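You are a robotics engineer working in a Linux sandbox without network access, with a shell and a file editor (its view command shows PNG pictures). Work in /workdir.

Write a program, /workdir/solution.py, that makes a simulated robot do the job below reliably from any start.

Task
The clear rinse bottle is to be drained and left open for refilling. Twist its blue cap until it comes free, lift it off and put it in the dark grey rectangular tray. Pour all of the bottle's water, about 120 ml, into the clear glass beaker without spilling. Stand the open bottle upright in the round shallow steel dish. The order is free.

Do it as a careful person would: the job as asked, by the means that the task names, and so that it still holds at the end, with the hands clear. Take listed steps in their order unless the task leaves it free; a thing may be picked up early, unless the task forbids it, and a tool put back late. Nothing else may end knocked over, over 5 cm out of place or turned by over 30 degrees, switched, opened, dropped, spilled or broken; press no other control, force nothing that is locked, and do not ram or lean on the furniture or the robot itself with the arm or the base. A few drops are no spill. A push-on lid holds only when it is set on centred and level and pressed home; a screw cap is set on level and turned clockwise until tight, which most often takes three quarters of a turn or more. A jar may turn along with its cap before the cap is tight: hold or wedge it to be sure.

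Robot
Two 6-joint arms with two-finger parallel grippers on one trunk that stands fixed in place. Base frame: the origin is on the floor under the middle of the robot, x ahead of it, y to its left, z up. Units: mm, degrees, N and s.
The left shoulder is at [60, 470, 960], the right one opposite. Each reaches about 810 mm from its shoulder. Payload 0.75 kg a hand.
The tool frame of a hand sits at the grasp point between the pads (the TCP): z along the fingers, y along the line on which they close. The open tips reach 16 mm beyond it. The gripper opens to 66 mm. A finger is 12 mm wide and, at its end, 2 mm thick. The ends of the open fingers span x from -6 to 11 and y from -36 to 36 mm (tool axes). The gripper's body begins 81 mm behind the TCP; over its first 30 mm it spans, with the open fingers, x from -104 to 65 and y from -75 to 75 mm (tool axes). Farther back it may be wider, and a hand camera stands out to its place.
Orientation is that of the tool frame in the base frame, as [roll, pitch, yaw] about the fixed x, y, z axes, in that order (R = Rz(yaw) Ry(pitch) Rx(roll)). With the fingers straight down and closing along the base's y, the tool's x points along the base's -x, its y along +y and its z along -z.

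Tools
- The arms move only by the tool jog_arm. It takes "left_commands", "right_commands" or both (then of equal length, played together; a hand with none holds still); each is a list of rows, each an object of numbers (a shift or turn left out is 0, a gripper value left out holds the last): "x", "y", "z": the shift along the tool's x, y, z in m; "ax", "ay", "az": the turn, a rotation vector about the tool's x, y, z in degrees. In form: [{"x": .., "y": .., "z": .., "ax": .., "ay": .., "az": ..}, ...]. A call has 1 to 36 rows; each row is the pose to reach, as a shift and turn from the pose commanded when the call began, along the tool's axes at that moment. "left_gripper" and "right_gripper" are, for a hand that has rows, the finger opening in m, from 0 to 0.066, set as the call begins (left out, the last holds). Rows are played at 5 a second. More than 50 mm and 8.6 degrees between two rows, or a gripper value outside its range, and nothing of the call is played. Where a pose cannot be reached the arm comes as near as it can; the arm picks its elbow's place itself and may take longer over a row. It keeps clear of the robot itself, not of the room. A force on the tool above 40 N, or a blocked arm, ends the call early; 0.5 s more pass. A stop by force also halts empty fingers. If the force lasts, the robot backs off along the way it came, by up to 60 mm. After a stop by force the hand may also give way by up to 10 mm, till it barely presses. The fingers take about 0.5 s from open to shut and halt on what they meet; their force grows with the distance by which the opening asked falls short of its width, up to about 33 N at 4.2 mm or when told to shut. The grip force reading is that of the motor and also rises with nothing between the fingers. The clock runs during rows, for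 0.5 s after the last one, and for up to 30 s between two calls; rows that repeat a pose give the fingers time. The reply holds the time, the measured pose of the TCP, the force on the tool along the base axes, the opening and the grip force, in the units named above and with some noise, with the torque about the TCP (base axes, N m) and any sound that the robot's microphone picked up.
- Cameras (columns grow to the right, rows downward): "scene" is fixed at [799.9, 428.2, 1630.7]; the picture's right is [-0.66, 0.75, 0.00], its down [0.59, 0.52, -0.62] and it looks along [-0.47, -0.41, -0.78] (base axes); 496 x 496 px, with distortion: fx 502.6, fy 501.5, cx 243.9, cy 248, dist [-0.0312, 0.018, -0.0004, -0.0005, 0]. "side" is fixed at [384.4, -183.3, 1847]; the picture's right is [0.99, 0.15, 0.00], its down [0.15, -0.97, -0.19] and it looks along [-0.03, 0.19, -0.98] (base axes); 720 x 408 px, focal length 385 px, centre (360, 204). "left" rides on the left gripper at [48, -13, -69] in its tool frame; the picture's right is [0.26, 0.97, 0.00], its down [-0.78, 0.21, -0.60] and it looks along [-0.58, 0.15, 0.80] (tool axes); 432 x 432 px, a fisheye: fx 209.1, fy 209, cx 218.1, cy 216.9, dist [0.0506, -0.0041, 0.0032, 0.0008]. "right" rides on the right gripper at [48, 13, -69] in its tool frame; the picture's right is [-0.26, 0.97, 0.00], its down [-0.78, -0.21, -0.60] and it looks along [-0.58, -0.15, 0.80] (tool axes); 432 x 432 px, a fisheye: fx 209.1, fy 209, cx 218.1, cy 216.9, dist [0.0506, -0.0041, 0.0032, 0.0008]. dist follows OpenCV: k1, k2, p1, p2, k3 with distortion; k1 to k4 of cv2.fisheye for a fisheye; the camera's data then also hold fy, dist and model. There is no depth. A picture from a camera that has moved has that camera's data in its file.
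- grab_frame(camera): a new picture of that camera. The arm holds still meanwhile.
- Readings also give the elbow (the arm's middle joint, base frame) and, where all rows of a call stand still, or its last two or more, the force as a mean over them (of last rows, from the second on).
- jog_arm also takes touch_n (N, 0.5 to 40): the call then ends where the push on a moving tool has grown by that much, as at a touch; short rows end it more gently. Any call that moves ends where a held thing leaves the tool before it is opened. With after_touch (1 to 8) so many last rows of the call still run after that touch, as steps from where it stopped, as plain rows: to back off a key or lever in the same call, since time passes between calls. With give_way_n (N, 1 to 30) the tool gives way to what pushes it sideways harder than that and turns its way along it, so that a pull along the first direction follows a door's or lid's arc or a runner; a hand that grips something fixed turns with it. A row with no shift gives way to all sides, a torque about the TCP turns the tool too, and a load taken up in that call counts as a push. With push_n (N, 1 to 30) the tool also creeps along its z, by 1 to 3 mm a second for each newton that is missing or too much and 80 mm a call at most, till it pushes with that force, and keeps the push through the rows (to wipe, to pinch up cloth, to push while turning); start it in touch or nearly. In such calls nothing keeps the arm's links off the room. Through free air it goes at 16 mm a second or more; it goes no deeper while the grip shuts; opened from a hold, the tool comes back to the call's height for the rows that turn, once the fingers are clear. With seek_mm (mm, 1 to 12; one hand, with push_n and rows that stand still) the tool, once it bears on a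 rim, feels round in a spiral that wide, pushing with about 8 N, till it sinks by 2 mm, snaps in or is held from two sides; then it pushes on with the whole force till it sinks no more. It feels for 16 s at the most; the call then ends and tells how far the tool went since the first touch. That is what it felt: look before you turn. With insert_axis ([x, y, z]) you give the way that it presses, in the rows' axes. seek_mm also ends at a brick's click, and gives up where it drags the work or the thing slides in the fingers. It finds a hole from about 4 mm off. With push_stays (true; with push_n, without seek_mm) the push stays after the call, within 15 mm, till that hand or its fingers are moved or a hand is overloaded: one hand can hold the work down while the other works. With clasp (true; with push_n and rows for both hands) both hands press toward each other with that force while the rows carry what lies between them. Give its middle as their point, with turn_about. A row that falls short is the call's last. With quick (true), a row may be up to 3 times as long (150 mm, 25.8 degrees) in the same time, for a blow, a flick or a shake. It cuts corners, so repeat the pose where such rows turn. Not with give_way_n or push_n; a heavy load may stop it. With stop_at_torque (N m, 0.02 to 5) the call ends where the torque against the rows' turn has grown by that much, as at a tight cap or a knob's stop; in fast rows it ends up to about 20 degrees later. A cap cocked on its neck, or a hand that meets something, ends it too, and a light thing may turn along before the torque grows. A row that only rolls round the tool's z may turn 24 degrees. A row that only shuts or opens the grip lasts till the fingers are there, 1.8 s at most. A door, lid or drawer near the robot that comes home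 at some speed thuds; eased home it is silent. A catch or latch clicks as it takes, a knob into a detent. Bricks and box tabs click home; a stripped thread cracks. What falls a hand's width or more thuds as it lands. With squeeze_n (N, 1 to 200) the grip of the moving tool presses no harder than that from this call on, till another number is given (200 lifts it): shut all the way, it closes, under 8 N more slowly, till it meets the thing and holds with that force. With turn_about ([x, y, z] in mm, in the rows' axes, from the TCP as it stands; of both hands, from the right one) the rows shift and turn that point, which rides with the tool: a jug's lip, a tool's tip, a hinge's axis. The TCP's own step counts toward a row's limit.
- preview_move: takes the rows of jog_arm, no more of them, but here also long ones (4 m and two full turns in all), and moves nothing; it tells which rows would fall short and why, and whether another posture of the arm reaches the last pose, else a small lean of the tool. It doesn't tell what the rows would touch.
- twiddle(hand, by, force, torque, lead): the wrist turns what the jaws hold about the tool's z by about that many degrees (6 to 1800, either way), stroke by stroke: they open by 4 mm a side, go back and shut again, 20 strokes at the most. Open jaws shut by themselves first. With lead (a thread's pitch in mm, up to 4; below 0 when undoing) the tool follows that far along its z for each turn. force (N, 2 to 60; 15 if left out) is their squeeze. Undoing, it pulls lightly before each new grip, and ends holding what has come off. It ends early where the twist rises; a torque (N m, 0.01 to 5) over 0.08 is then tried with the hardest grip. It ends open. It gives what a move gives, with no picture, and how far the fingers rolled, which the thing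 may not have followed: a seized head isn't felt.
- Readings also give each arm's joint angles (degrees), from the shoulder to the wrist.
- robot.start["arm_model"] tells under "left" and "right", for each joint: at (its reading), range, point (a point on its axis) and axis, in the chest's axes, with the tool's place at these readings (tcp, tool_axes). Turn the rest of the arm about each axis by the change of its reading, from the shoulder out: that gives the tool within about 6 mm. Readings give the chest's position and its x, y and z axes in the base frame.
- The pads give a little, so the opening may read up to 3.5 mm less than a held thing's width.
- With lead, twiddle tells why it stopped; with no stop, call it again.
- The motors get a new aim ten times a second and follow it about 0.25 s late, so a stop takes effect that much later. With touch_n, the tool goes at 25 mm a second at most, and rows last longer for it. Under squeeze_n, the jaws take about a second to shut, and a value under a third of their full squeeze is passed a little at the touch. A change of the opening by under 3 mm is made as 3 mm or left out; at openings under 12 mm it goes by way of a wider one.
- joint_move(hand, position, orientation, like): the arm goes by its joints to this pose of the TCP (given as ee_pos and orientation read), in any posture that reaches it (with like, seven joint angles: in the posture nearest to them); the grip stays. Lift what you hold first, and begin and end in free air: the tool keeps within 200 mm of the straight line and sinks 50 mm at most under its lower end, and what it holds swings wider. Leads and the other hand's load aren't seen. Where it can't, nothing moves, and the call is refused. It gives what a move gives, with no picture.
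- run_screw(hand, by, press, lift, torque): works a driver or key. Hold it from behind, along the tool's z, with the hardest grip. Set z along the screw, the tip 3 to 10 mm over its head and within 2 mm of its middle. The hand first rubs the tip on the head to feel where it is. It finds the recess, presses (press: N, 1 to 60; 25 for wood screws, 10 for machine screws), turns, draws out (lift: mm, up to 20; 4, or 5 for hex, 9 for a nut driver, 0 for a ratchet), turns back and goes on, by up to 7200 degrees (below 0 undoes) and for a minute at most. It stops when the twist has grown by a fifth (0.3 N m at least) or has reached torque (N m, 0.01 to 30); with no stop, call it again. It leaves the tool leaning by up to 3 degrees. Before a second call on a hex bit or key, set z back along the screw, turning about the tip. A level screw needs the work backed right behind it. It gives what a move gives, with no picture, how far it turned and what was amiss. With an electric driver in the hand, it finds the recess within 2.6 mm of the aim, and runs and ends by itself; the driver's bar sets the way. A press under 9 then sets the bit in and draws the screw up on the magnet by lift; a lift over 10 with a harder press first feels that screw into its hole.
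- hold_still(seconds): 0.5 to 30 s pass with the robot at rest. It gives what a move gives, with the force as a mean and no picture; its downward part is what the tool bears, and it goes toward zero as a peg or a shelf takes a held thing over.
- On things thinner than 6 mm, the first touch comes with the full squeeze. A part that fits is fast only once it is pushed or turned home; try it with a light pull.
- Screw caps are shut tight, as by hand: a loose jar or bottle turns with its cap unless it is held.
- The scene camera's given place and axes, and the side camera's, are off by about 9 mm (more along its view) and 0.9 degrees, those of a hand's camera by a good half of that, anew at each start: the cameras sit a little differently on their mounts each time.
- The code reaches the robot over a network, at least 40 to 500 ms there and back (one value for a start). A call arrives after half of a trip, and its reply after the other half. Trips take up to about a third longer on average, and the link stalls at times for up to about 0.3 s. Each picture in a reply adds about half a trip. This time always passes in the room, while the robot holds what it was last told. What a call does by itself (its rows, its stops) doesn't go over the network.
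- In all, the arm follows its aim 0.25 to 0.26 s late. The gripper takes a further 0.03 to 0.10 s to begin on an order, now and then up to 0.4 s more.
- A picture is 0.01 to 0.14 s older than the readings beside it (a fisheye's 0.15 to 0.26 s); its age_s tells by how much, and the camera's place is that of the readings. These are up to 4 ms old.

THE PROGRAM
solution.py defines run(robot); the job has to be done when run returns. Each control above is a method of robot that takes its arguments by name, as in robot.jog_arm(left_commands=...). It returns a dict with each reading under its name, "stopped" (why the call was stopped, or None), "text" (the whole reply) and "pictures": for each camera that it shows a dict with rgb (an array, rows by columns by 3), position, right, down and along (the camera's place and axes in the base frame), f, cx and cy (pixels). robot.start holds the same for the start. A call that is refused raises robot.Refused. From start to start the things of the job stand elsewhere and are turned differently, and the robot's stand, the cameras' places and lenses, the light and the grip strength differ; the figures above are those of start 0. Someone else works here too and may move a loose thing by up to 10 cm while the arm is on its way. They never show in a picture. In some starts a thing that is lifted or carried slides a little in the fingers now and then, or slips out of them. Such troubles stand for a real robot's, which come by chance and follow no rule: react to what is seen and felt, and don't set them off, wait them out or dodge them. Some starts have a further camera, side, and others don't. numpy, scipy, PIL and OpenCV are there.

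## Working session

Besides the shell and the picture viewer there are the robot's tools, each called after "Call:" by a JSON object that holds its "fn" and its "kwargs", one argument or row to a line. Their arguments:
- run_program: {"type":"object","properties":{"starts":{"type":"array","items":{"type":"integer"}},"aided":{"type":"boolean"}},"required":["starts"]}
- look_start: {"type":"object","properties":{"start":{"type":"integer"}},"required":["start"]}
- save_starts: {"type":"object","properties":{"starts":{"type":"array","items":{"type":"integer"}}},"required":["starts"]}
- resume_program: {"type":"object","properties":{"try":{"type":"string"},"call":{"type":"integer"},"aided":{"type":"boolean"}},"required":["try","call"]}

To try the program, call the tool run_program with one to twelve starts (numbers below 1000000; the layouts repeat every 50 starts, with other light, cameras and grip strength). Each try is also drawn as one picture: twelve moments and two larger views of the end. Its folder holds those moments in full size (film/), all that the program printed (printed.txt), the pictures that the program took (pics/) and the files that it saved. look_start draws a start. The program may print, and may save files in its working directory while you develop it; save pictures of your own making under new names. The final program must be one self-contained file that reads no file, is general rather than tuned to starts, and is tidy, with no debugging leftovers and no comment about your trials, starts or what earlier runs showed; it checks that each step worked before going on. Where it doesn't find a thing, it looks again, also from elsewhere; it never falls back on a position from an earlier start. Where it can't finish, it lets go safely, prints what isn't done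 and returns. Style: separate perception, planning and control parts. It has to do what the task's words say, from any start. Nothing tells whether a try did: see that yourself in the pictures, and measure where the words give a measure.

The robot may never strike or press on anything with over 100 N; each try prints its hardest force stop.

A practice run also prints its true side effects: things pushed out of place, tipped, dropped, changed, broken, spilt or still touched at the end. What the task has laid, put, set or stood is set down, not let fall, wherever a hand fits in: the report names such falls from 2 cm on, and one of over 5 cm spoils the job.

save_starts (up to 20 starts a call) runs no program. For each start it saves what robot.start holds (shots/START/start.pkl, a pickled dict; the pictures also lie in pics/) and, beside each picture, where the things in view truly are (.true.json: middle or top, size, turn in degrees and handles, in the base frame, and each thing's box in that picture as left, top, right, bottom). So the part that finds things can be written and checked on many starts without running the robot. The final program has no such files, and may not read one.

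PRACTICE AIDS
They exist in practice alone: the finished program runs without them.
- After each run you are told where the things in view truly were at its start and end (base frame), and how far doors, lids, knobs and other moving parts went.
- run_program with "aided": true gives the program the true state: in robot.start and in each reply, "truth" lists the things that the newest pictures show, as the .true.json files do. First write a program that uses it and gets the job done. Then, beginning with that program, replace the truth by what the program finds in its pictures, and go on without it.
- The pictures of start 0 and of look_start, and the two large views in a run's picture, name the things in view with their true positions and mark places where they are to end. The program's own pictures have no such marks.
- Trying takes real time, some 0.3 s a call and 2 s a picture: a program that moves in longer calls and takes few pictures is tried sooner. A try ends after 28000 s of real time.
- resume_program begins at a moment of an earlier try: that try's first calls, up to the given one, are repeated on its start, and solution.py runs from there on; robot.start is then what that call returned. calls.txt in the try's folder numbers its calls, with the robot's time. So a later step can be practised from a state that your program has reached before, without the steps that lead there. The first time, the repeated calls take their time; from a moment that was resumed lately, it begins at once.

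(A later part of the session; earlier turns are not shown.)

```bash
cd /workdir; cat src/30_shapes*
```

```text
# --------------------------------------------------------------------------- perception: things

CELL = 2.0


def arc(radius, z, start=0.0, stop=360.0, step=7.5):
    a = np.radians(np.linspace(start, stop, max(3, int(abs(stop - start) / step))))
    return np.c_[radius * np.cos(a), radius * np.sin(a), np.full(len(a), float(z))]


def cylinder_outline(eye, radius, bottom, top):
    """Silhouette of an upright cylinder."""
    facing, half = bearing(eye), np.degrees(np.arccos(min(1.0, radius / max(np.hypot(*eye[:2]), 1e-6))))
    near, far = (facing - half, facing + half), (facing + half, facing + 360 - half)
    curves = [arc(radius, top, *(far if eye[2] > top else near))]
    if half > 6:
        curves.append(arc(radius, bottom, *(near if eye[2] > bottom else far)))
        curves += [np.linspace(at_height(radius * level(a), bottom), at_height(radius * level(a), top), 8)[1:-1]
                   for a in near]
    return curves


def match(view, channel, kind, xs, ys, z, outlines, strong):
    """For each outline (points and inward normals), the share of it that shows as an edge around each cell."""
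    pad = int(max(np.abs(points).max() for points, _ in outlines) / CELL) + 2
    more = CELL * np.arange(1, pad + 1)
    image, valid = view.plan(channel, *(np.r_[v[0] - more[::-1], v, v[-1] + more] for v in (xs, ys)), z)
    valid = cv2.erode(valid.astype(np.uint8), np.ones((5, 5), np.uint8))
    stride = 2.0 if kind == "line" else 1.3
    maps = {}

    def edges(way):
        if way not in maps:
            dx, dy = stride * level(way)[:2]
            before, after = (cv2.warpAffine(image, np.float32([[1, 0, s * dy], [0, 1, s * dx]]), image.shape[::-1])
                             for s in (1, -1))
            e = np.clip(response(before, image, after, kind) / strong, -1, 1).astype(np.float32)
            e = np.where(valid, cv2.dilate(e, np.ones((2, 2), np.uint8)), np.float32(0.25))
            maps[way] = np.where(valid, e - cv2.blur(np.maximum(e, 0), (15, 15)) * 0.5, e)
        return maps[way]

    scores = np.zeros((len(outlines), len(xs), len(ys)), np.float32)
    for score, (points, normals) in zip(scores, outlines):
        for (i, j), normal in zip(np.round(points[:, :2] / CELL).astype(int) + pad, normals):
            score += edges(15 * round(bearing(normal) / 15) % 360)[i:i + len(xs), j:j + len(ys)] / len(points)
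    return scores


def rings(radius, scales):
    return [(arc(radius * s, 0)[:-1], -arc(1, 0)[:-1]) for s in scales]


class Shape:
    """A thing's look, and the height `z` at which its origin is expected.

    `contrast` is that of a clear edge and `blur` the model's own error in mm. A sighting counts if it is seen from
    at least the slope `steepness`, shows the share `least` of its edges and fits better than `doubt`.
    """

    def __init__(self, name, above_table):
        self.name, self.z = name, TABLE_Z + above_table


class Cap(Shape):
    """Ribbed blue cylinder; its origin is its middle."""
    radius, height = 23.1, 26.0
    contrast, blur = 0.12, 0.5
    steepness, least, doubt = -1.0, 0.65, 0.8

    def edges(self, view, eye):
        return [(c, view.blue, "rise") for c in cylinder_outline(eye, self.radius, -self.height / 2, self.height / 2)]

    def scores(self, view, xs, ys, z):
        blue = np.clip((view.blue - 0.08) / 0.12, 0, 1).astype(np.float32)
        return match(view, cv2.GaussianBlur(blue, (0, 0), 1.0), "rise", xs, ys, z + self.height / 2,
                     rings(self.radius, (0.9, 1.0, 1.1, 1.2)), 0.3).max(0), None


class Beaker(Shape):
    """Glass whose rim shows as a thin dark ring; its origin is the middle of the rim."""
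    radius, contrast, blur = 34.0, 0.06, 0.7
    steepness, least, doubt = 0.5, 0.75, 0.75

    def edges(self, view, eye):
        return [(arc(self.radius, 0), view.grey, "line")]

    def scores(self, view, xs, ys, z):
        return match(view, view.grey, "line", xs, ys, z, rings(self.radius, (0.92, 0.96, 1.0, 1.04, 1.08)),
                     0.08).max(0), None


class Mouth(Beaker):
    """The open bottle's mouth, a smaller ring of the same look."""
    radius, contrast, blur = 17.0, 0.06, 1.5


class Dish(Shape):
    """Steel dish; its origin is the middle of the rim."""
    radius, floor_radius, depth = 72.0, 65.5, 40.0
    contrast, blur = 0.08, 4.0
    steepness, least, doubt = 0.85, 0.7, 0.6

    def edges(self, view, eye):
        floor = arc(self.floor_radius, -self.depth, bearing(eye), bearing(eye) + 360)
        through = floor + (eye - floor) * self.depth / (eye[2] + self.depth)
        floor = floor[np.hypot(through[:, 0], through[:, 1]) < self.radius - 6]
        return [(c, view.grey, kind) for c, kind in ((arc(self.radius, 0), "fall"), (floor, "rise")) if len(c) > 3]

    def scores(self, view, xs, ys, z):
        scales = (0.94, 0.97, 1.0, 1.03, 1.06)
        rim = match(view, view.grey, "fall", xs, ys, z, rings(self.radius, scales), 0.2).max(0)
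        floor = match(view, view.grey, "rise", xs, ys, z - self.depth, rings(self.floor_radius, scales), 0.2).max(0)
        return 0.5 * (rim + cv2.dilate(floor, np.ones((5, 5), np.uint8))), None


class Tray(Shape):
    """Dark rectangular tray; its origin is the middle of the rim."""
    half, radius, height = np.array([107.8, 63.2, 0.0]), 125.0, 25.0
    contrast, blur = 0.2, 1.5
    steepness, least, doubt = 0.6, 0.45, 0.75

    def sides(self):
        for out in np.array([[1, 0, 0], [0, 1, 0], [-1, 0, 0], [0, -1, 0]]):
            reach = np.cross(UP, out) * (self.half - 12)
            count = int(np.linalg.norm(reach) / 6)
            yield np.linspace(out * self.half - reach, out * self.half + reach, count), out

    def edges(self, view, eye):
        return [(side - UP * self.height * ((eye - side[0]) @ out > 0), view.grey, "fall") for side, out in self.sides()]

    def scores(self, view, xs, ys, z):
        points = np.concatenate([side for side, _ in self.sides()])
        normals = np.concatenate([np.tile(-out, (len(side), 1)) for side, out in self.sides()])
        yaws = np.arange(0, 180, 5.0)
        turns = [turn(UP, yaw) for yaw in yaws]
        soft = cv2.GaussianBlur(view.grey, (0, 0), 2.5)
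        scores = match(view, soft, "fall", xs, ys, z, [(points @ R.T, normals @ R.T) for R in turns], 0.15)
        return scores.max(0), yaws[scores.argmax(0)]


class Sighting:
    """A shape fitted to the edges in one view: place, axes, spread of the place, and how well it fits."""

    def __init__(self, shape, view, place, axes, reaches=(9, 6, 3, 2), lean=2.5):
        self.shape, self.view = shape, view
        x, zoom = np.r_[place, 0, 0, 0], np.clip(130 / np.linalg.norm(place - view.origin), 1.0, 3.0)
        for reach in reaches:
            points, found, normals, weight, shown = self.trace(x[:3], from_rotvec(x[3:]) @ axes, reach * zoom)

            def misfit(x):
                drawn = view.project(x[:3] + points @ (from_rotvec(x[3:]) @ axes).T)
                return np.r_[((drawn - found) * normals).sum(1) * weight / max(0.5, 0.2 * reach) / zoom,
                             x[3:] / [lean, lean, 10], (x[:3] - place) / 25]

            fit = least_squares(misfit, x, loss="cauchy", max_nfev=12)
            x = fit.x
        self.local, self.axes = (x[:3] - view.origin) @ view.axes, from_rotvec(x[3:]) @ axes
        self.spread = np.linalg.inv(fit.jac.T @ fit.jac + 1e-4 * np.eye(6))[:3, :3]
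        self.shown = shown.mean()
        self.quality = ((np.abs(fit.fun[:len(points)]) < 1.6) * weight).sum() / max(shown.sum(), 1)

    @property
    def place(self):
        return self.view.origin + self.view.axes @ self.local

    def trace(self, place, axes, reach):
        view, parts = self.view, []
        for points, channel, kind in self.shape.edges(view, (view.origin - place) @ axes):
            px = view.project(place + points @ axes.T)
            normals = normals_of(px)
            normals *= np.sign(((view.project(place) - px) * normals).sum(1).sum())
            shift, strength = snap(channel, px, normals, reach, kind)
            found = px + normals * shift[:, None]
            shown = (sample(view.valid, px) > 0.99) & (sample(view.valid, found) > 0.99)
            parts.append((points, found, normals, np.clip(2 * strength / self.shape.contrast - 1, 0, 1) * shown, shown))
        return (np.concatenate(column) for column in zip(*parts))


def search(shape, view, low, high, count=3):
    """The best fits of a shape whose origin lies at its height between the corners `low` and `high`."""
    xs, ys = (np.arange(a, b, CELL) for a, b in zip(low[:2], high[:2]))
    score, yaws = shape.scores(view, xs, ys, shape.z)
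    sightings = []
    for _ in range(count):
        i, j = np.unravel_index(score.argmax(), score.shape)
        if score[i, j] < 0.3:
            break
        axes = turn(UP, 0 if yaws is None else yaws[i, j])
        sightings.append(Sighting(shape, view, np.array([xs[i], ys[j], shape.z]), axes, (5, 3, 2)))
        score[np.hypot(xs[:, None] - xs[i], ys - ys[j]) < 30] = 0
    return sightings


def track_cap(view, place, axis=UP):
    """The cap, fitted from a guess that may be a centimetre or two off."""
    return Sighting(CAP, view, place, swing_onto(UP, axis), (16, 10, 6, 3, 2))


def cap_shows(view, place):
    """Whether the picture is blue where the cap's near wall should be."""
    facing = bearing(view.origin - place)
    wall = np.concatenate([arc(CAP.radius, z, facing - 30, facing + 30) for z in (-6, 0, 6)])
    px = view.project(place + wall)
    share = np.mean(100 * sample(view.blue, px) > 0.15 * np.exp(sample(view.grey, px)))
    log("  confirm blue", share)
    return share > 0.6


def find_held_cap(view, place, axis):
    """The cap on the held bottle, as seen from above."""
    found = search(Cap("held cap", place[2] - TABLE_Z), view, place[:2] - 60, place[:2] + 60, 1)
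    return max([track_cap(view, guess, axis) for guess in [place] + [sighting.place for sighting in found]],
               key=lambda sighting: sighting.quality * sighting.shown)


def find_mouth(view, place, axis):
    """The mouth of the held bottle, which may have slid by some centimetres from `place`."""
    axes, span = swing_onto(UP, axis), np.arange(-30, 30.1, 1.5)
    shifts = np.stack(np.meshgrid(span, span, [0.0]), -1).reshape(-1, 3)
    values = (sample(view.grey, view.project(place + (shifts[:, None] + arc(MOUTH.radius + more, 0)) @ axes.T))
              for more in (-3, 0, 3))
    score = np.clip(response(*values, "line") / 0.12, -1, 1).mean(1)
    sightings = []
    for _ in range(3):
        shift = shifts[score.argmax()]
        sightings.append(Sighting(MOUTH, view, place + axes @ shift, axes, (4, 3, 2), lean=5.0))
        score[np.linalg.norm(shifts - shift, axis=1) < 5] = -1
    return max(sightings, key=lambda sighting: sighting.quality * sighting.shown)


def stream_shows(view, lip, across):
    """Whether a thin bright line hangs under the lip."""
    drop = np.arange(8.0, 40.0, 2.0)[:, None, None]
    aside = np.arange(-10, 10.1, 0.5)[:, None] + np.linspace(-0.3, 0.3, 7) * (drop - drop.mean())
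    before, middle, after = (sample(view.grey, view.project(lip - UP * drop[..., None] + across * (aside + s)[..., None]))
                             for s in (-3, 0, 3))
    return np.median(middle - np.maximum(before, after), axis=0).max() > 0.022


BOTTLE_HEIGHT, DISH_FLOOR, TRAY_FLOOR = 136.0, 14.0, 4.0
BEAKER, DISH, TRAY = Beaker("beaker", 95), Dish("dish", 42), Tray("tray", 24)
CAP, LOOSE_CAP = Cap("capped bottle", 129.5), Cap("loose cap", 15)
MOUTH, MOUTH_IN_DISH = Mouth("open bottle", BOTTLE_HEIGHT), Mouth("bottle in the dish", BOTTLE_HEIGHT + DISH_FLOOR)
```

```bash
cd /workdir; cat src/35_map* src/40_plan*
```

```text
# --------------------------------------------------------------------------- perception: the map

class Eye:
    """A hand camera on an arm whose joints read off by unknown amounts.

    `errors` holds the seven joint offsets, then a small turn and shift of the camera on its mount.
    """
    SPREAD = np.array([1.2, 1.2, 0.01, 1.2, 3.0, 3.0, 3.0, 0.5, 0.5, 0.5, 1.0, 1.0, 1.0])

    def __init__(self, model):
        self.model = model
        self.errors = np.zeros(13)
        self.mount = None

    def pose(self, reading):
        """Place and axes of the camera at these joint readings."""
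        p, R = self.model.forward(reading + self.errors[:7])
        return p + R @ (self.mount[0] + self.errors[10:]), R @ from_rotvec(self.errors[7:10]) @ self.mount[1]

    def slopes(self, reading, point):
        """How a point that rides with the camera moves with each error."""
        axes, pivots, _, R = self.model.chain(reading + self.errors[:7])
        origin = self.pose(reading)[0]
        return np.c_[np.radians(np.cross(axes, point - pivots)).T, np.radians(np.cross(R.T, point - origin)).T, R]


class Map:
    """Places of the things on the table and the errors of both arms, adjusted together to all sightings."""

    def __init__(self, eyes):
        self.eyes = list(eyes)
        self.places = []
        self.heights = []  # what is known of each place's height: its value and its spread
        self.current, self.axes = {}, {}
        self.records = []
        self.ties = set()  # places that link the two arms, and so are never doubted
        self.spread = np.diag(np.tile(Eye.SPREAD, len(self.eyes)) ** 2)

    def __contains__(self, shape):
        return shape in self.current

    def __getitem__(self, shape):
        return self.places[self.current[shape]].copy()

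    def forget(self, shape):
        self.current.pop(shape, None)

    def expect(self, shape, place):
        """Give a thing a new place, of which there is no sighting yet."""
        self.current[shape] = len(self.places)
        self.places.append(place)
        self.heights.append((shape.z, 1.0))
        self.adjust()

    def record(self, sighting, index):
        view, local = sighting.view, sighting.local
        spread = view.axes.T @ sighting.spread @ view.axes + np.outer(local, local) * 0.012 ** 2
        return view.eye, view.reading, index, local, spread + np.eye(3) * (sighting.shape.blur ** 2 + 1.2)

    def linearise(self, record):
        """Miss, slopes over all unknowns and spread of one record, in the base frame."""
        eye, reading, index, local, spread = record
        origin, axes = eye.pose(reading)
        seen = origin + axes @ local
        slopes = np.zeros((3, 13 * len(self.eyes) + 3 * len(self.places)))
        k = 13 * self.eyes.index(eye)
        slopes[:, k:k + 13] = eye.slopes(reading, seen)
        if index is None:
            return seen, slopes, axes @ spread @ axes.T
        k = 13 * len(self.eyes) + 3 * index
        slopes[:, k:k + 3] = -np.eye(3)
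        return seen - self.places[index], slopes, axes @ spread @ axes.T

    def surprise(self, sighting):
        """How far, in standard deviations, a sighting lies from the thing's height and from its known place."""
        seen, slopes, spread = self.linearise(self.record(sighting, None))
        high = abs(seen[2] - sighting.shape.z) / np.sqrt((slopes @ self.spread @ slopes.T + spread)[2, 2] + 4)
        if sighting.shape not in self:
            return high, np.inf
        miss, slopes, spread = self.linearise(self.record(sighting, self.current[sighting.shape]))
        return high, np.sqrt(miss @ np.linalg.solve(slopes @ self.spread @ slopes.T + spread + np.eye(3), miss))

    def add(self, sighting):
        """Take a sighting in; a thing that is not where it was gets a new place."""
        shape, seen = sighting.shape, self.linearise(self.record(sighting, None))[0]
        if shape not in self or self.surprise(sighting)[1] > (4.5 if gap(seen, self[shape]) > 20 else 7.5):
            self.expect(shape, seen)
        self.axes[shape] = sighting.axes
        self.take_in(sighting, self.current[shape])

    def tie(self, sighting, eye, reading, place, blur):
        """Link the arms by a thing that one sees and the other holds at `place`, give or take `blur` along its tool's axes.

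        Returns the place that suits both best.
        """
        origin, axes = eye.pose(reading)
        to_camera, index = eye.mount[1].T, len(self.places)
        self.records.append((eye, reading, index, (place - origin) @ axes, to_camera @ np.diag(blur ** 2) @ to_camera.T))
        self.places.append(place)
        self.heights.append((place[2], 1e3))
        self.ties.add(index)
        self.take_in(sighting, index)
        return self.places[index]

    def take_in(self, sighting, index):
        self.records.append(self.record(sighting, index))
        self.adjust()
        view = sighting.view
        view.origin, view.axes = view.eye.pose(view.reading)

    def adjust(self):
        split = 13 * len(self.eyes)
        prior = np.concatenate([Eye.SPREAD] * len(self.eyes) + [[1e3, 1e3, spread] for _, spread in self.heights]) ** -2.0
        for sweep in range(4):
            off = np.concatenate([eye.errors for eye in self.eyes] +
                                 [UP * (p[2] - z) for p, (z, _) in zip(self.places, self.heights)])
            normal, pull = np.diag(prior), prior * off
            for record in self.records:
                miss, slopes, spread = self.linearise(record)
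                weight = np.linalg.inv(spread)
                if sweep and record[2] not in self.ties:
                    weight /= 1 + miss @ weight @ miss / 9
                normal += slopes.T @ weight @ slopes
                pull += slopes.T @ weight @ miss
            self.spread = np.linalg.inv(normal)
            step = -self.spread @ pull
            for eye, change in zip(self.eyes, step[:split].reshape(-1, 13)):
                eye.errors += change
            self.places = [p + change for p, change in zip(self.places, step[split:].reshape(-1, 3))]

    def spot(self, view, shape):
        """The sighting of a thing in a view, if there is a trustworthy one."""
        if shape in self:
            low, high = self[shape][:2] - 125, self[shape][:2] + 125
        else:
            low, high = np.maximum([190, -640], view.origin[:2] - 360), np.minimum([740, 640], view.origin[:2] + 360)
        found = search(shape, view, low, high)
        if shape is CAP and shape in self:
            found.append(track_cap(view, self[shape]))
        best, best_rank = None, shape.doubt
        for sighting in found:
            way = view.origin - sighting.place
            high_by, off_by = self.surprise(sighting)
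            is_bottle = shape is BEAKER and any(gap(sighting.place, self[top]) < 55 for top in (CAP, MOUTH) if top in self)
            plausible = np.linalg.norm(way) < 480 and unit(way)[2] > shape.steepness and high_by < 3.5
            rank = sighting.quality + 0.15 * (off_by < 4.5)
            if plausible and not is_bottle and sighting.shown > shape.least and rank > best_rank:
                best, best_rank = sighting, rank
        return best

    def confirms(self, view, shape):
        """Whether a close view, which may show only a part of a thing, has it still in its place."""
        seen = Sighting(shape, view, self[shape], self.axes[shape], (12, 8, 5, 3))
        log("  confirm", shape.name, seen.place - self[shape], "q%.2f shown%.2f" % (seen.quality, seen.shown))
        return seen.shown < 0.25 or (seen.quality > 0.4 and gap(seen.place, self[shape]) < 12)

    def observe(self, view, *shapes):
        """Take in what a view shows of these things; returns the sightings by thing."""
        seen = {}
        for shape in shapes:
            sighting = self.spot(view, shape)
            if sighting:
                self.add(sighting)
                seen[shape] = sighting
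        return seen


# --------------------------------------------------------------------------- planning

BOTTLE_PROFILE = np.array([[0.0, 35.0], [88.0, 35.0], [116.0, 20.0], [136.0, 20.0]])  # height, radius
LIP_RADIUS, CAP_BELOW_MOUTH = 18.0, 6.5
GRIP_HEIGHT, GRIP_DEPTH, GRIP_DIP = 82.0, 22.0, 12.0  # the bottle fits only deep between the flaring fingers
CARRY_Z = BEAKER.z + 25
TWIST_PLACE = np.array([355.0, -130.0, CARRY_Z])
WAIT_PLACE = np.array([440.0, 170.0, CARRY_Z + 20])
POUR_REACH = 690.0  # farther out, the shoulder is too weak to raise the full bottle
BEAKER_LEEWAY = 42.0
PLATFORM_FRONT, PLATFORM_Z = 200.0, 833.0
ROLLS = np.arange(50.0, 136.0, 5.0)
HAND_CORNERS = np.array([[x, y, z] for x, half, z in (
    (4, 38, 16), (4, 48, -17), (-24, 55, -50), (20, 60, -50), (-28, 75, -74), (-4, 75, -74), (20, 75, -74),
    (-28, 75, -98), (20, 75, -111), (-66, 21, -96), (-102, 21, -96), (-111, 21, -117), (52, 24, -66), (65, 24, -80),
    (40, 40, -150), (45, 45, -200)) for y in np.linspace(-half, half, 5)], float)


class Hold:
    """How the bottle sits in the hand: the middle of its mouth and its axis, in tool axes."""
    DEEPER_PER_WIDTH = 3.7

    def __init__(self, tool, mouth, width):
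        p, R = tool
        self.mouth, self.axis = (mouth - p) @ R, UP @ R
        self.width, self.slid = width, 0.0

    def feel(self, width):
        """A bottle that slides goes deeper between the flaring fingers, and they shut a little."""
        if self.width - width > 0.5:
            deeper = self.DEEPER_PER_WIDTH * (self.width - width)
            self.mouth, self.width, self.slid = self.mouth - UP * deeper, width, self.slid + deeper

    def blur(self):
        """How well the bottle's place is known along the tool's axes; the fingers keep it centred between them."""
        return np.array([3.0 + self.slid, 1.5, 3.0 + self.slid])

    def refit(self, tool, mouth):
        """Take the mouth to be where it was seen; a bottle that has slid has also swung about its middle."""
        p, R = tool
        mouth = (mouth - p) @ R * [1, 0, 1]
        if self.slid:
            self.axis = unit(self.axis + UP * (mouth - self.mouth)[2] / (BOTTLE_HEIGHT / 2))
        self.mouth = mouth

    def placed(self, tool, below_mouth=0.0):
        """A point on the bottle's axis, and the axis."""
        p, R = tool
        return p + R @ (self.mouth - below_mouth * self.axis), R @ self.axis

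    def surface(self):
        heights = np.arange(0, BOTTLE_HEIGHT + 1, 8.0)
        skin = np.concatenate([arc(np.interp(h, *BOTTLE_PROFILE.T), h - BOTTLE_HEIGHT, step=20) for h in heights])
        return self.mouth + skin @ swing_onto(UP, self.axis).T

    def lowest(self, tool):
        p, R = tool
        return (p + self.surface() @ R.T)[:, 2].min()

    def upright(self, foot, heading):
        """Tool pose that stands the bottle on `foot`."""
        R = tool_axes(heading, GRIP_DIP)
        R = swing_onto(R @ self.axis, UP) @ R
        return foot + UP * BOTTLE_HEIGHT - R @ self.mouth, R


def viewpoint(arm, target, distance, dip, veer):
    """Tool pose whose camera has the target in the clear part of its picture."""
    R = tool_axes(arm.heading_to(target) + veer, dip)
    return target - R @ (distance * turn([0, 1, 0], -10) @ UP + [48, 0, -69]), R


def side_pose(place, heading, back, z):
    """Tool pose with the TCP `back` before a place and at height z, fingers almost level."""
    return at_height(place - level(heading) * back, z), tool_axes(heading, GRIP_DIP)


def grasp_pose(foot, heading):
    dip = np.radians(GRIP_DIP)
    return side_pose(foot, heading, -GRIP_DEPTH * np.cos(dip), foot[2] + GRIP_HEIGHT - GRIP_DEPTH * np.sin(dip))


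def twisting_pose(holder, cap, axis, height):
    """Tool pose on the cap's axis, with the hand's bulk turned away from the arm that holds the bottle."""
    R = swing_onto(UP, axis) @ tool_axes(holder.heading_to(cap) + 180, 90)
    return cap + axis * height - 2 * R[:, 0], R


def best_heading(arm, place, obstacles):
    """Heading for a hand round the bottle at `place`: clear of the obstacles (rim, radius) and easy for the arm."""
    def cost(veer):
        p, R = grasp_pose(at_height(place, TABLE_Z), arm.heading_to(place) + veer)
        if arm.solve(p, R) is None:
            return np.inf
        points = p + HAND_CORNERS @ R.T
        room = np.maximum(points[:, 0] - PLATFORM_FRONT, points[:, 2] - PLATFORM_Z).min()
        for rim, radius in obstacles:
            room = min(room, np.maximum(np.hypot(*(points - rim)[:, :2].T) - radius, points[:, 2] - rim[2]).min())
        cramped = 215 - gap(p - R[:, 2] * arm.model.hand, arm.model.shoulder)
        return 0.2 * abs(veer) + 3 * max(0, 16 - room) + 0.3 * max(0, cramped)

    return arm.heading_to(place) + min(range(-50, 51, 5), key=cost)


def pouring_postures(arm, hold, beaker):
    """A posture high over the beaker and one for each of ROLLS.

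    The bottle rolls about the line from the wrist to its lip, so the wrist joints alone do the pouring and the
    lip stays put. Before the water comes, the shoulder holds the bottle's body clear of the rim.
    """
    lip = beaker - 14 * level(arm.heading_to(beaker) - 52) + UP * 26
    lever = UP * arm.model.hand + hold.mouth + LIP_RADIUS * unit(np.cross(UP, hold.axis))
    ahead = tool_axes(arm.heading_to(lip), 16)[:, 2]
    wrist, unrolled = lip - ahead * np.linalg.norm(lever), frame(ahead, UP) @ frame(lever, hold.axis).T
    body = np.vstack([hold.surface(), HAND_CORNERS])
    postures, q, lift = [], None, 0.0
    for roll in ROLLS[::-1]:
        R = turn(ahead, roll) @ unrolled
        p = wrist + R[:, 2] * arm.model.hand
        q = arm.posture(p, R, q)
        points = p + body @ R.T
        beside = np.maximum(np.hypot(*(points - beaker)[:, :2].T) - BEAKER.radius - 11, 0)
        per_degree = np.radians(np.hypot(*(points - arm.model.shoulder)[:, :2].T))
        floor = np.maximum(beaker[2] + 12 - 2 * beside, TABLE_Z + 60)
        lift = max(lift, ((floor - points[:, 2]) / per_degree).max())
        postures.insert(0, q - SHOULDER * lift)
    return q - SHOULDER * ((CARRY_Z - points[:, 2]) / per_degree).max(), postures


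def pouring_place(arm, beaker):
    """Where a beaker that stands too far from the pouring arm should go: if that will do, only as far as it may stay."""
    excess = gap(beaker, arm.model.shoulder) - POUR_REACH
    shift = excess + 15 if excess > BEAKER_LEEWAY - 8 else min(excess + 15, BEAKER_LEEWAY - 5)
    return beaker - shift * level(arm.heading_to(beaker))


def overhead_axes(arm, *places):
    """Tool axes, as steep as can be, with which the arm reaches these places and the air above them."""
    for dip in range(90, 54, -5):
        R = tool_axes(arm.heading_to(places[0]), dip)
        if all(arm.solve(p + UP * up, R, least_bend=35.0) is not None for p in places for up in (-20, 90)):
            return R
    return None


def free_spot(arm, obstacles):
    """The place on the bench before an arm that is farthest from the obstacles (rim, radius)."""
    side = np.sign(arm.model.shoulder[1])
    spots = [np.array([x, side * y, TABLE_Z]) for x in (360, 400, 440) for y in range(0, 421, 30)]
    return max(spots, key=lambda spot: min((gap(spot, rim) - radius for rim, radius in obstacles), default=0))


def lies_in_tray(cap, tray, axes):
    return bool(np.all(np.abs((cap - tray) @ axes)[:2] < TRAY.half[:2] - CAP.radius + 4))
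```

```bash
cd /workdir; cat src/50_arm* src/55_scout*
```

```text
# --------------------------------------------------------------------------- control: the arms

class Trouble(Exception):
    """A step could not be done."""


class ForceStop(Trouble):
    """The robot ended a move at its force limit."""


class Blocked(Trouble):
    """A held thing met something before it was down."""


class Link:
    """The robot and its newest readings."""

    def __init__(self, robot):
        self.robot = robot
        self.readings = dict(robot.start)

    def call(self, name, **arguments):
        try:
            reply = getattr(self.robot, name)(**arguments)
        except self.robot.Refused as refusal:
            raise Trouble(f"{name} was refused: {refusal}") from refusal
        self.readings.update(reply)
        return reply


class Arm:
    """Moves one arm by true poses, allowing for its joint offsets and for the friction in its soft joints."""
    # Reading less aim (degrees) after a joint has turned up (first row) or down: at no load, and per N m.
    LAG = np.array([[-0.2, -0.4, 0, -0.15, -0.2, -0.2, -0.25], [0.2, 0.85, 0, 0.35, 0.2, 0.3, 0.25]])
    LAG_PER_OWN = np.array([[0, 0.075, 0, 0.0, 0, 0.1, 0], [0, 0.21, 0, 0.12, 0, 0.3, 0]])
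    LAG_PER_HELD = np.array([[0, 0.45, 0, 0.5, 1.5, 1.0, 3.0], [0, 0.7, 0, 0.65, 1.5, 1.2, 3.0]])
    LEARNING = np.array([0.4, 0.6, 0, 0.4, 0.1, 0.3, 0.1])
    OPEN = 66.0

    def __init__(self, link, name):
        self.link, self.name = link, name
        start = link.robot.start
        self.model = ArmModel(start["arm_model"][name], np.array(start["chest position"], float))
        self.eye = Eye(self.model)
        self.learnt = np.zeros((2, 7))
        self.load = 0.0
        self.held_cap = None  # its middle, in the tool's axes
        self.free_bend = 60.0  # with its elbow bent more than this, the arm can fold in one go
        self.aim = self.reading
        self.mount_score = 0.0

    @property
    def reading(self):
        return np.array(self.link.readings[self.name + "_joint angles"], float)

    @property
    def width(self):
        return self.link.readings[self.name + "_width"]

    @property
    def joints(self):
        return self.reading + self.eye.errors[:7]

    @property
    def pose(self):
        return self.model.forward(self.joints)

    @property
    def bend(self):
        return self.joints[3] - self.model.crank

    def lag(self, q):
        own, held = self.model.torques(q)
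        return self.LAG + self.LAG_PER_OWN * own + self.LAG_PER_HELD * held * self.load + self.learnt

    def heading_to(self, point):
        return bearing(point - self.model.shoulder)

    def solve(self, p, R, near=None, least_bend=8.0):
        """True joint angles for a pose, or None. Without `near`, a level hand gets its wrist bent up, any other down."""
        low, high = self.model.range.T + self.eye.errors[:7]
        found = [q for q in self.model.inverse(p, R)
                 if np.all((q > low + 3) & (q < high - 3) | (low == high)) and q[3] - self.model.crank > least_bend]
        if near is None:
            return min(found, default=None, key=lambda q: q[5] if R[2, 2] > -0.4 else abs(q[4]))
        return min(found, default=None, key=lambda q: np.abs(q - near).sum())

    def posture(self, p, R, near=None):
        q = self.solve(p, R, near)
        if q is None:
            raise Trouble(f"the {self.name} arm cannot reach {np.round(p)}")
        return q

    def row(self, start, aim):
        """Shift (m) and turn (degrees) from one joint aim to another, in the first one's tool axes."""
        (p0, R0), (p, R) = self.model.forward(start), self.model.forward(aim)
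        return np.r_[(p - p0) @ R0 / 1000, to_rotvec(R0.T @ R)]

    def aim_at(self, q):
        """Go to a true posture by the joints; returns why the robot stopped, if it did."""
        aim = q - self.eye.errors[:7] - self.lag(q).mean(0)
        place, axes = self.model.forward(aim)
        stopped = self.link.call("joint_move", hand=self.name, position=place.tolist(), like=aim.tolist(),
                                 orientation=Rotation.from_matrix(axes).as_euler("xyz", degrees=True).tolist())["stopped"]
        self.aim = self.reading if stopped else aim
        return stopped

    def halt(self, why):
        """After a stop the robot's aim is unknown: set it anew where the arm stands, and report."""
        self.aim = self.reading
        self.aim_at(self.joints)
        raise (ForceStop if "force" in why else Trouble)(f"the {self.name} arm was {why.split(';')[0]}")

    def send(self, aims, grip=None):
        """Play these joint aims, a row each."""
        steps = []
        for start, aim in zip([self.aim] + aims, aims):
            row = self.row(start, aim)
            count = int(max(np.linalg.norm(row[:3]) / 0.046, np.linalg.norm(row[3:]) / 8.2)) + 1
            steps += list(np.linspace(start, aim, count + 1)[1:])
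        for part in np.array_split(steps, (len(steps) + 35) // 36):
            rows = [dict(zip(("x", "y", "z", "ax", "ay", "az"), self.row(self.aim, aim).tolist())) for aim in part]
            arguments = {self.name + "_commands": rows}
            if grip is not None:
                arguments[self.name + "_gripper"] = grip / 1000
            stopped = self.link.call("jog_arm", **arguments)["stopped"]
            if stopped:
                self.halt(stopped)
            self.aim = part[-1]

    def thread(self, postures, step, spin):
        """Even, eased steps along a chain of postures: at most `step` mm and `spin` degrees each."""
        chain = np.array([self.joints] + list(postures))
        places = np.array([self.model.forward(q)[0] for q in chain])
        turns = np.abs(np.diff(chain, axis=0))
        costs = np.max([np.linalg.norm(np.diff(places, axis=0), axis=1) / step,
                        turns.sum(1) / (1.6 * spin), turns.max(1) / spin], axis=0)
        along = np.r_[0, np.cumsum(costs + 1e-6)]
        t = np.linspace(0, 1, int(1.3 * along[-1]) + 3)[1:]
        t = along[-1] * (t - 0.3 * np.sin(2 * np.pi * t) / (2 * np.pi))
        return np.array([np.interp(t, along, column) for column in chain.T]).T

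    def trace(self, postures, step, spin, learn=False):
        """Run through true postures, each joint aimed ahead by its lag.

        The aims end in the middle of the friction's play, where the joints do not creep.
        """
        path, last = self.thread(postures, step, spin) - self.eye.errors[:7], self.reading
        away = np.abs(path - last) > 0.12
        moves, backward = away.any(0), (path[away.argmax(0), range(7)] < last).astype(int)
        aims = []
        for q in path:
            for j in np.flatnonzero(np.abs(q - last) > 0.12):
                backward[j], last[j] = q[j] < last[j], q[j]
            lag = self.lag(q)
            aims.append(q - np.where(moves, lag[backward, range(7)], lag.mean(0)))
        self.send(aims + aims[-1:] * 2 + [q - lag.mean(0)])
        if learn:
            self.learnt[backward, range(7)] += moves * self.LEARNING * np.clip(self.reading - q, -1.0, 1.0)
            self.learnt = np.clip(self.learnt, -1.2, 1.2)

    def fold(self, goal, stair, step=25.0, spin=6.0):
        """Go to a posture with shoulder and elbow taking turns, the hand's pitch kept meanwhile.

        When both fold the arm at once, their friction reads as a force on the tool that can reach the limit.
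        """
        start = self.joints
        count = int(np.abs(goal - start)[[1, 3]].min() / stair) + 1
        for q in np.linspace(start, goal, count + 1)[1:]:
            raised = self.joints + SHOULDER * (q[1] - self.joints[1])
            p, R = self.model.forward(raised)
            kept = self.solve(p + (self.pose[1] - R)[:, 2] * self.model.hand, self.pose[1], self.joints)
            self.trace([raised if kept is None or np.abs(kept - raised).max() > 25 else kept], step, spin)
            self.trace([q], step, spin)

    def follow(self, postures, step=25.0, spin=6.0, learn=True):
        """Run through true postures; a move that friction has stopped is finished by folding."""
        try:
            self.trace(postures, step, spin, learn)
        except ForceStop:
            change = postures[-1] - self.joints
            if change[1] > -0.5 or abs(change[6] + change[4]) > 45:
                raise
            self.free_bend = min(85.0, max(self.free_bend, self.bend + 15))
            self.fold(postures[-1], 8.0 if step > 15 else 1.5, step, spin)

    def glide(self, p, R=None, step=25.0, spin=6.0, learn=True):
        """Go straight to a pose."""
        p0, R0 = self.pose
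        change = np.zeros(3) if R is None else to_rotvec(R @ R0.T)
        count = int(max(np.linalg.norm(p - p0) / 20, np.linalg.norm(change) / 8)) + 1
        postures = [self.joints]
        for share in np.arange(1, count + 1) / count:
            postures.append(self.posture(p0 + (p - p0) * share, from_rotvec(change * share) @ R0, postures[-1]))
        if np.abs(np.diff(postures, axis=0)).max() > 100:
            raise Trouble(f"the {self.name} wrist would have to flip on its way")
        self.follow(postures[1:], step, spin, learn)

    def settle(self, p, R, step=25.0, spin=6.0, within=1.8):
        """Glide to a pose and take up what is left over."""
        for _ in range(3):
            self.glide(p, R, step, spin)
            if np.linalg.norm(self.pose[0] - p) < within:
                break

    def swing(self, p, R):
        """Go by the joints, in free air and with nothing that could spill."""
        q = self.posture(p, R)
        if self.aim_at(q):
            self.aim_at(self.joints)
            self.free_bend = min(85.0, max(self.free_bend, self.bend + 15))
            self.draw_in()
            if stopped := self.aim_at(q):
                self.halt(stopped)

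    def rise(self, z):
        """Go up to a height: straight where the arm can, else by its shoulder."""
        p, R = self.pose
        if p[2] < z - 5 and self.solve(at_height(p, z), R, self.joints) is not None:
            self.glide(at_height(p, z), step=12, learn=False)
        elif p[2] < z - 5:
            lift = np.degrees((z - p[2]) / gap(p, self.model.shoulder))
            self.follow([self.joints - SHOULDER * lift - ELBOW * 0.8], 12, learn=False)

    def lower(self, p, R, start=10.0):
        """Let a held thing down to where it should rest at tool place p, and on till the arm feels it stand."""
        self.settle(p + UP * start, R, step=10, within=2.5)
        for height in np.r_[np.arange(start - 7, 8, -7), np.arange(2.0, -23, -4)]:
            self.glide(p + UP * height, R, learn=False)
            reached = self.pose[0][2] - p[2]
            if reached - height > 5.0 and reached > 19:
                raise Blocked("something is in the way of the held thing")
            if reached - height > 3.0 and height < 0:
                return
        raise Trouble("nothing was felt under the held thing")

    def draw_in(self):
        """Bring a stretched arm nearer, rising a little."""
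        if self.bend < self.free_bend - 2:
            more = self.free_bend + 3 - self.bend
            self.fold(self.joints + more * (ELBOW - 0.62 * SHOULDER - 0.38 * WRIST * np.cos(np.radians(self.joints[4]))), 9.0)

    def park(self):
        """Go to the waiting place over the arm's own side of the bench."""
        self.draw_in()
        self.swing(np.array([400.0, 300 if self.name == "left" else -330, 1100]), tool_axes(0, 90))

    def grip(self, width):
        self.send([self.aim] * 3, grip=width)
        return self.width

    def look(self):
        """A picture from the hand camera, placed by the calibrated arm."""
        view = View(self.link.call("grab_frame", camera=self.name)["pictures"][self.name])
        if self.mount_score < 0.6 and self.width > self.OPEN - 2:
            readings = self.link.readings
            axes = Rotation.from_euler("xyz", readings[self.name + "_orientation"], degrees=True).as_matrix()
            *mount, score = fit_mount(view, np.array(readings[self.name + "_ee_pos"]), axes, self.width)
            if score > self.mount_score:
                self.eye.mount, self.mount_score = mount, score
        view.eye, view.reading = self.eye, self.reading
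        view.origin, view.axes = self.eye.pose(view.reading)
        view.hide_fingers(*self.pose, self.width)
        if self.held_cap is not None:
            self.measure_cap(view)
        return view

    def measure_cap(self, view):
        """See how the held cap sits between the fingers, and leave it out of the view."""
        p, R = self.pose
        cap = track_cap(view, p + R @ self.held_cap, -R[:, 2])
        log("cap in hand", (cap.place - p) @ R, cap.quality, cap.shown, angle_between(cap.axes[:, 2], -R[:, 2]))
        if cap.quality > 0.6:
            self.held_cap = (cap.place - p) @ R
        for z in (-CAP.height / 2, 0, CAP.height / 2):
            view.hide(p + R @ self.held_cap + arc(CAP.radius + 1, z, step=30) @ cap.axes.T)


# --------------------------------------------------------------------------- control: looking for things

class Scout:
    """Points the hand cameras at the bench and keeps the map up to date."""
    ROUND = np.array([[400, 80], [380, 300], [540, 120], [310, 120], [520, 380], [300, 400], [420, -40], [560, -20]])

    def __init__(self, left, right):
        self.left, self.right = left, right
        self.map = Map([left.eye, right.eye])

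    @staticmethod
    def turn_to(arm, target, distance, veer=0.0, steepest=90):
        """Point the camera at a place as steeply as the arm can; tells whether it could."""
        for dip in range(steepest, 39, -10):
            pose = viewpoint(arm, target, distance, dip, veer)
            if arm.solve(*pose, least_bend=52.0) is not None:
                arm.swing(*pose)
                return True
        return False

    def gaze(self, arm, target, distance, shapes, veer=0.0):
        """Look at a place; returns the sightings of these things."""
        return self.map.observe(arm.look(), *shapes) if self.turn_to(arm, target, distance, veer) else {}

    def find(self, arm, shape, distance, also=(), veer=0.0):
        """Look at a thing from near by; if it is not about where it was, search the arm's side of the bench."""
        if shape in self.map and shape in self.gaze(arm, self.map[shape], distance, (shape, *also), veer):
            return self.map[shape]
        self.map.forget(shape)
        for x, y in self.ROUND * (1, 1 if arm is self.left else -1):
            if self.gaze(arm, np.array([x, y, max(shape.z, BEAKER.z)]), 280, (shape,), veer):
                if shape in self.gaze(arm, self.map[shape], distance, (shape, *also), veer):
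                    return self.map[shape]
                self.map.forget(shape)
        raise Trouble(f"the {shape.name} was not found")

    def survey(self):
        """Find all four things. Seeing each from several sides also calibrates the arms."""
        left, right = self.left, self.right
        right.park()
        left.park()
        self.map.observe(left.look(), CAP, DISH)
        self.gaze(left, np.array([400.0, 60.0, CAP.z]), 270, (CAP, BEAKER), veer=20)
        self.map.observe(right.look(), TRAY, BEAKER)
        self.find(left, DISH, 270)
        left.park()
        self.gaze(right, np.array([400.0, -60.0, BEAKER.z]), 300, (CAP, BEAKER, TRAY), veer=-20)
        self.find(right, BEAKER, 220, (CAP,), veer=30)
        self.find(right, TRAY, 300, (BEAKER,), veer=-30)
        right.park()
```

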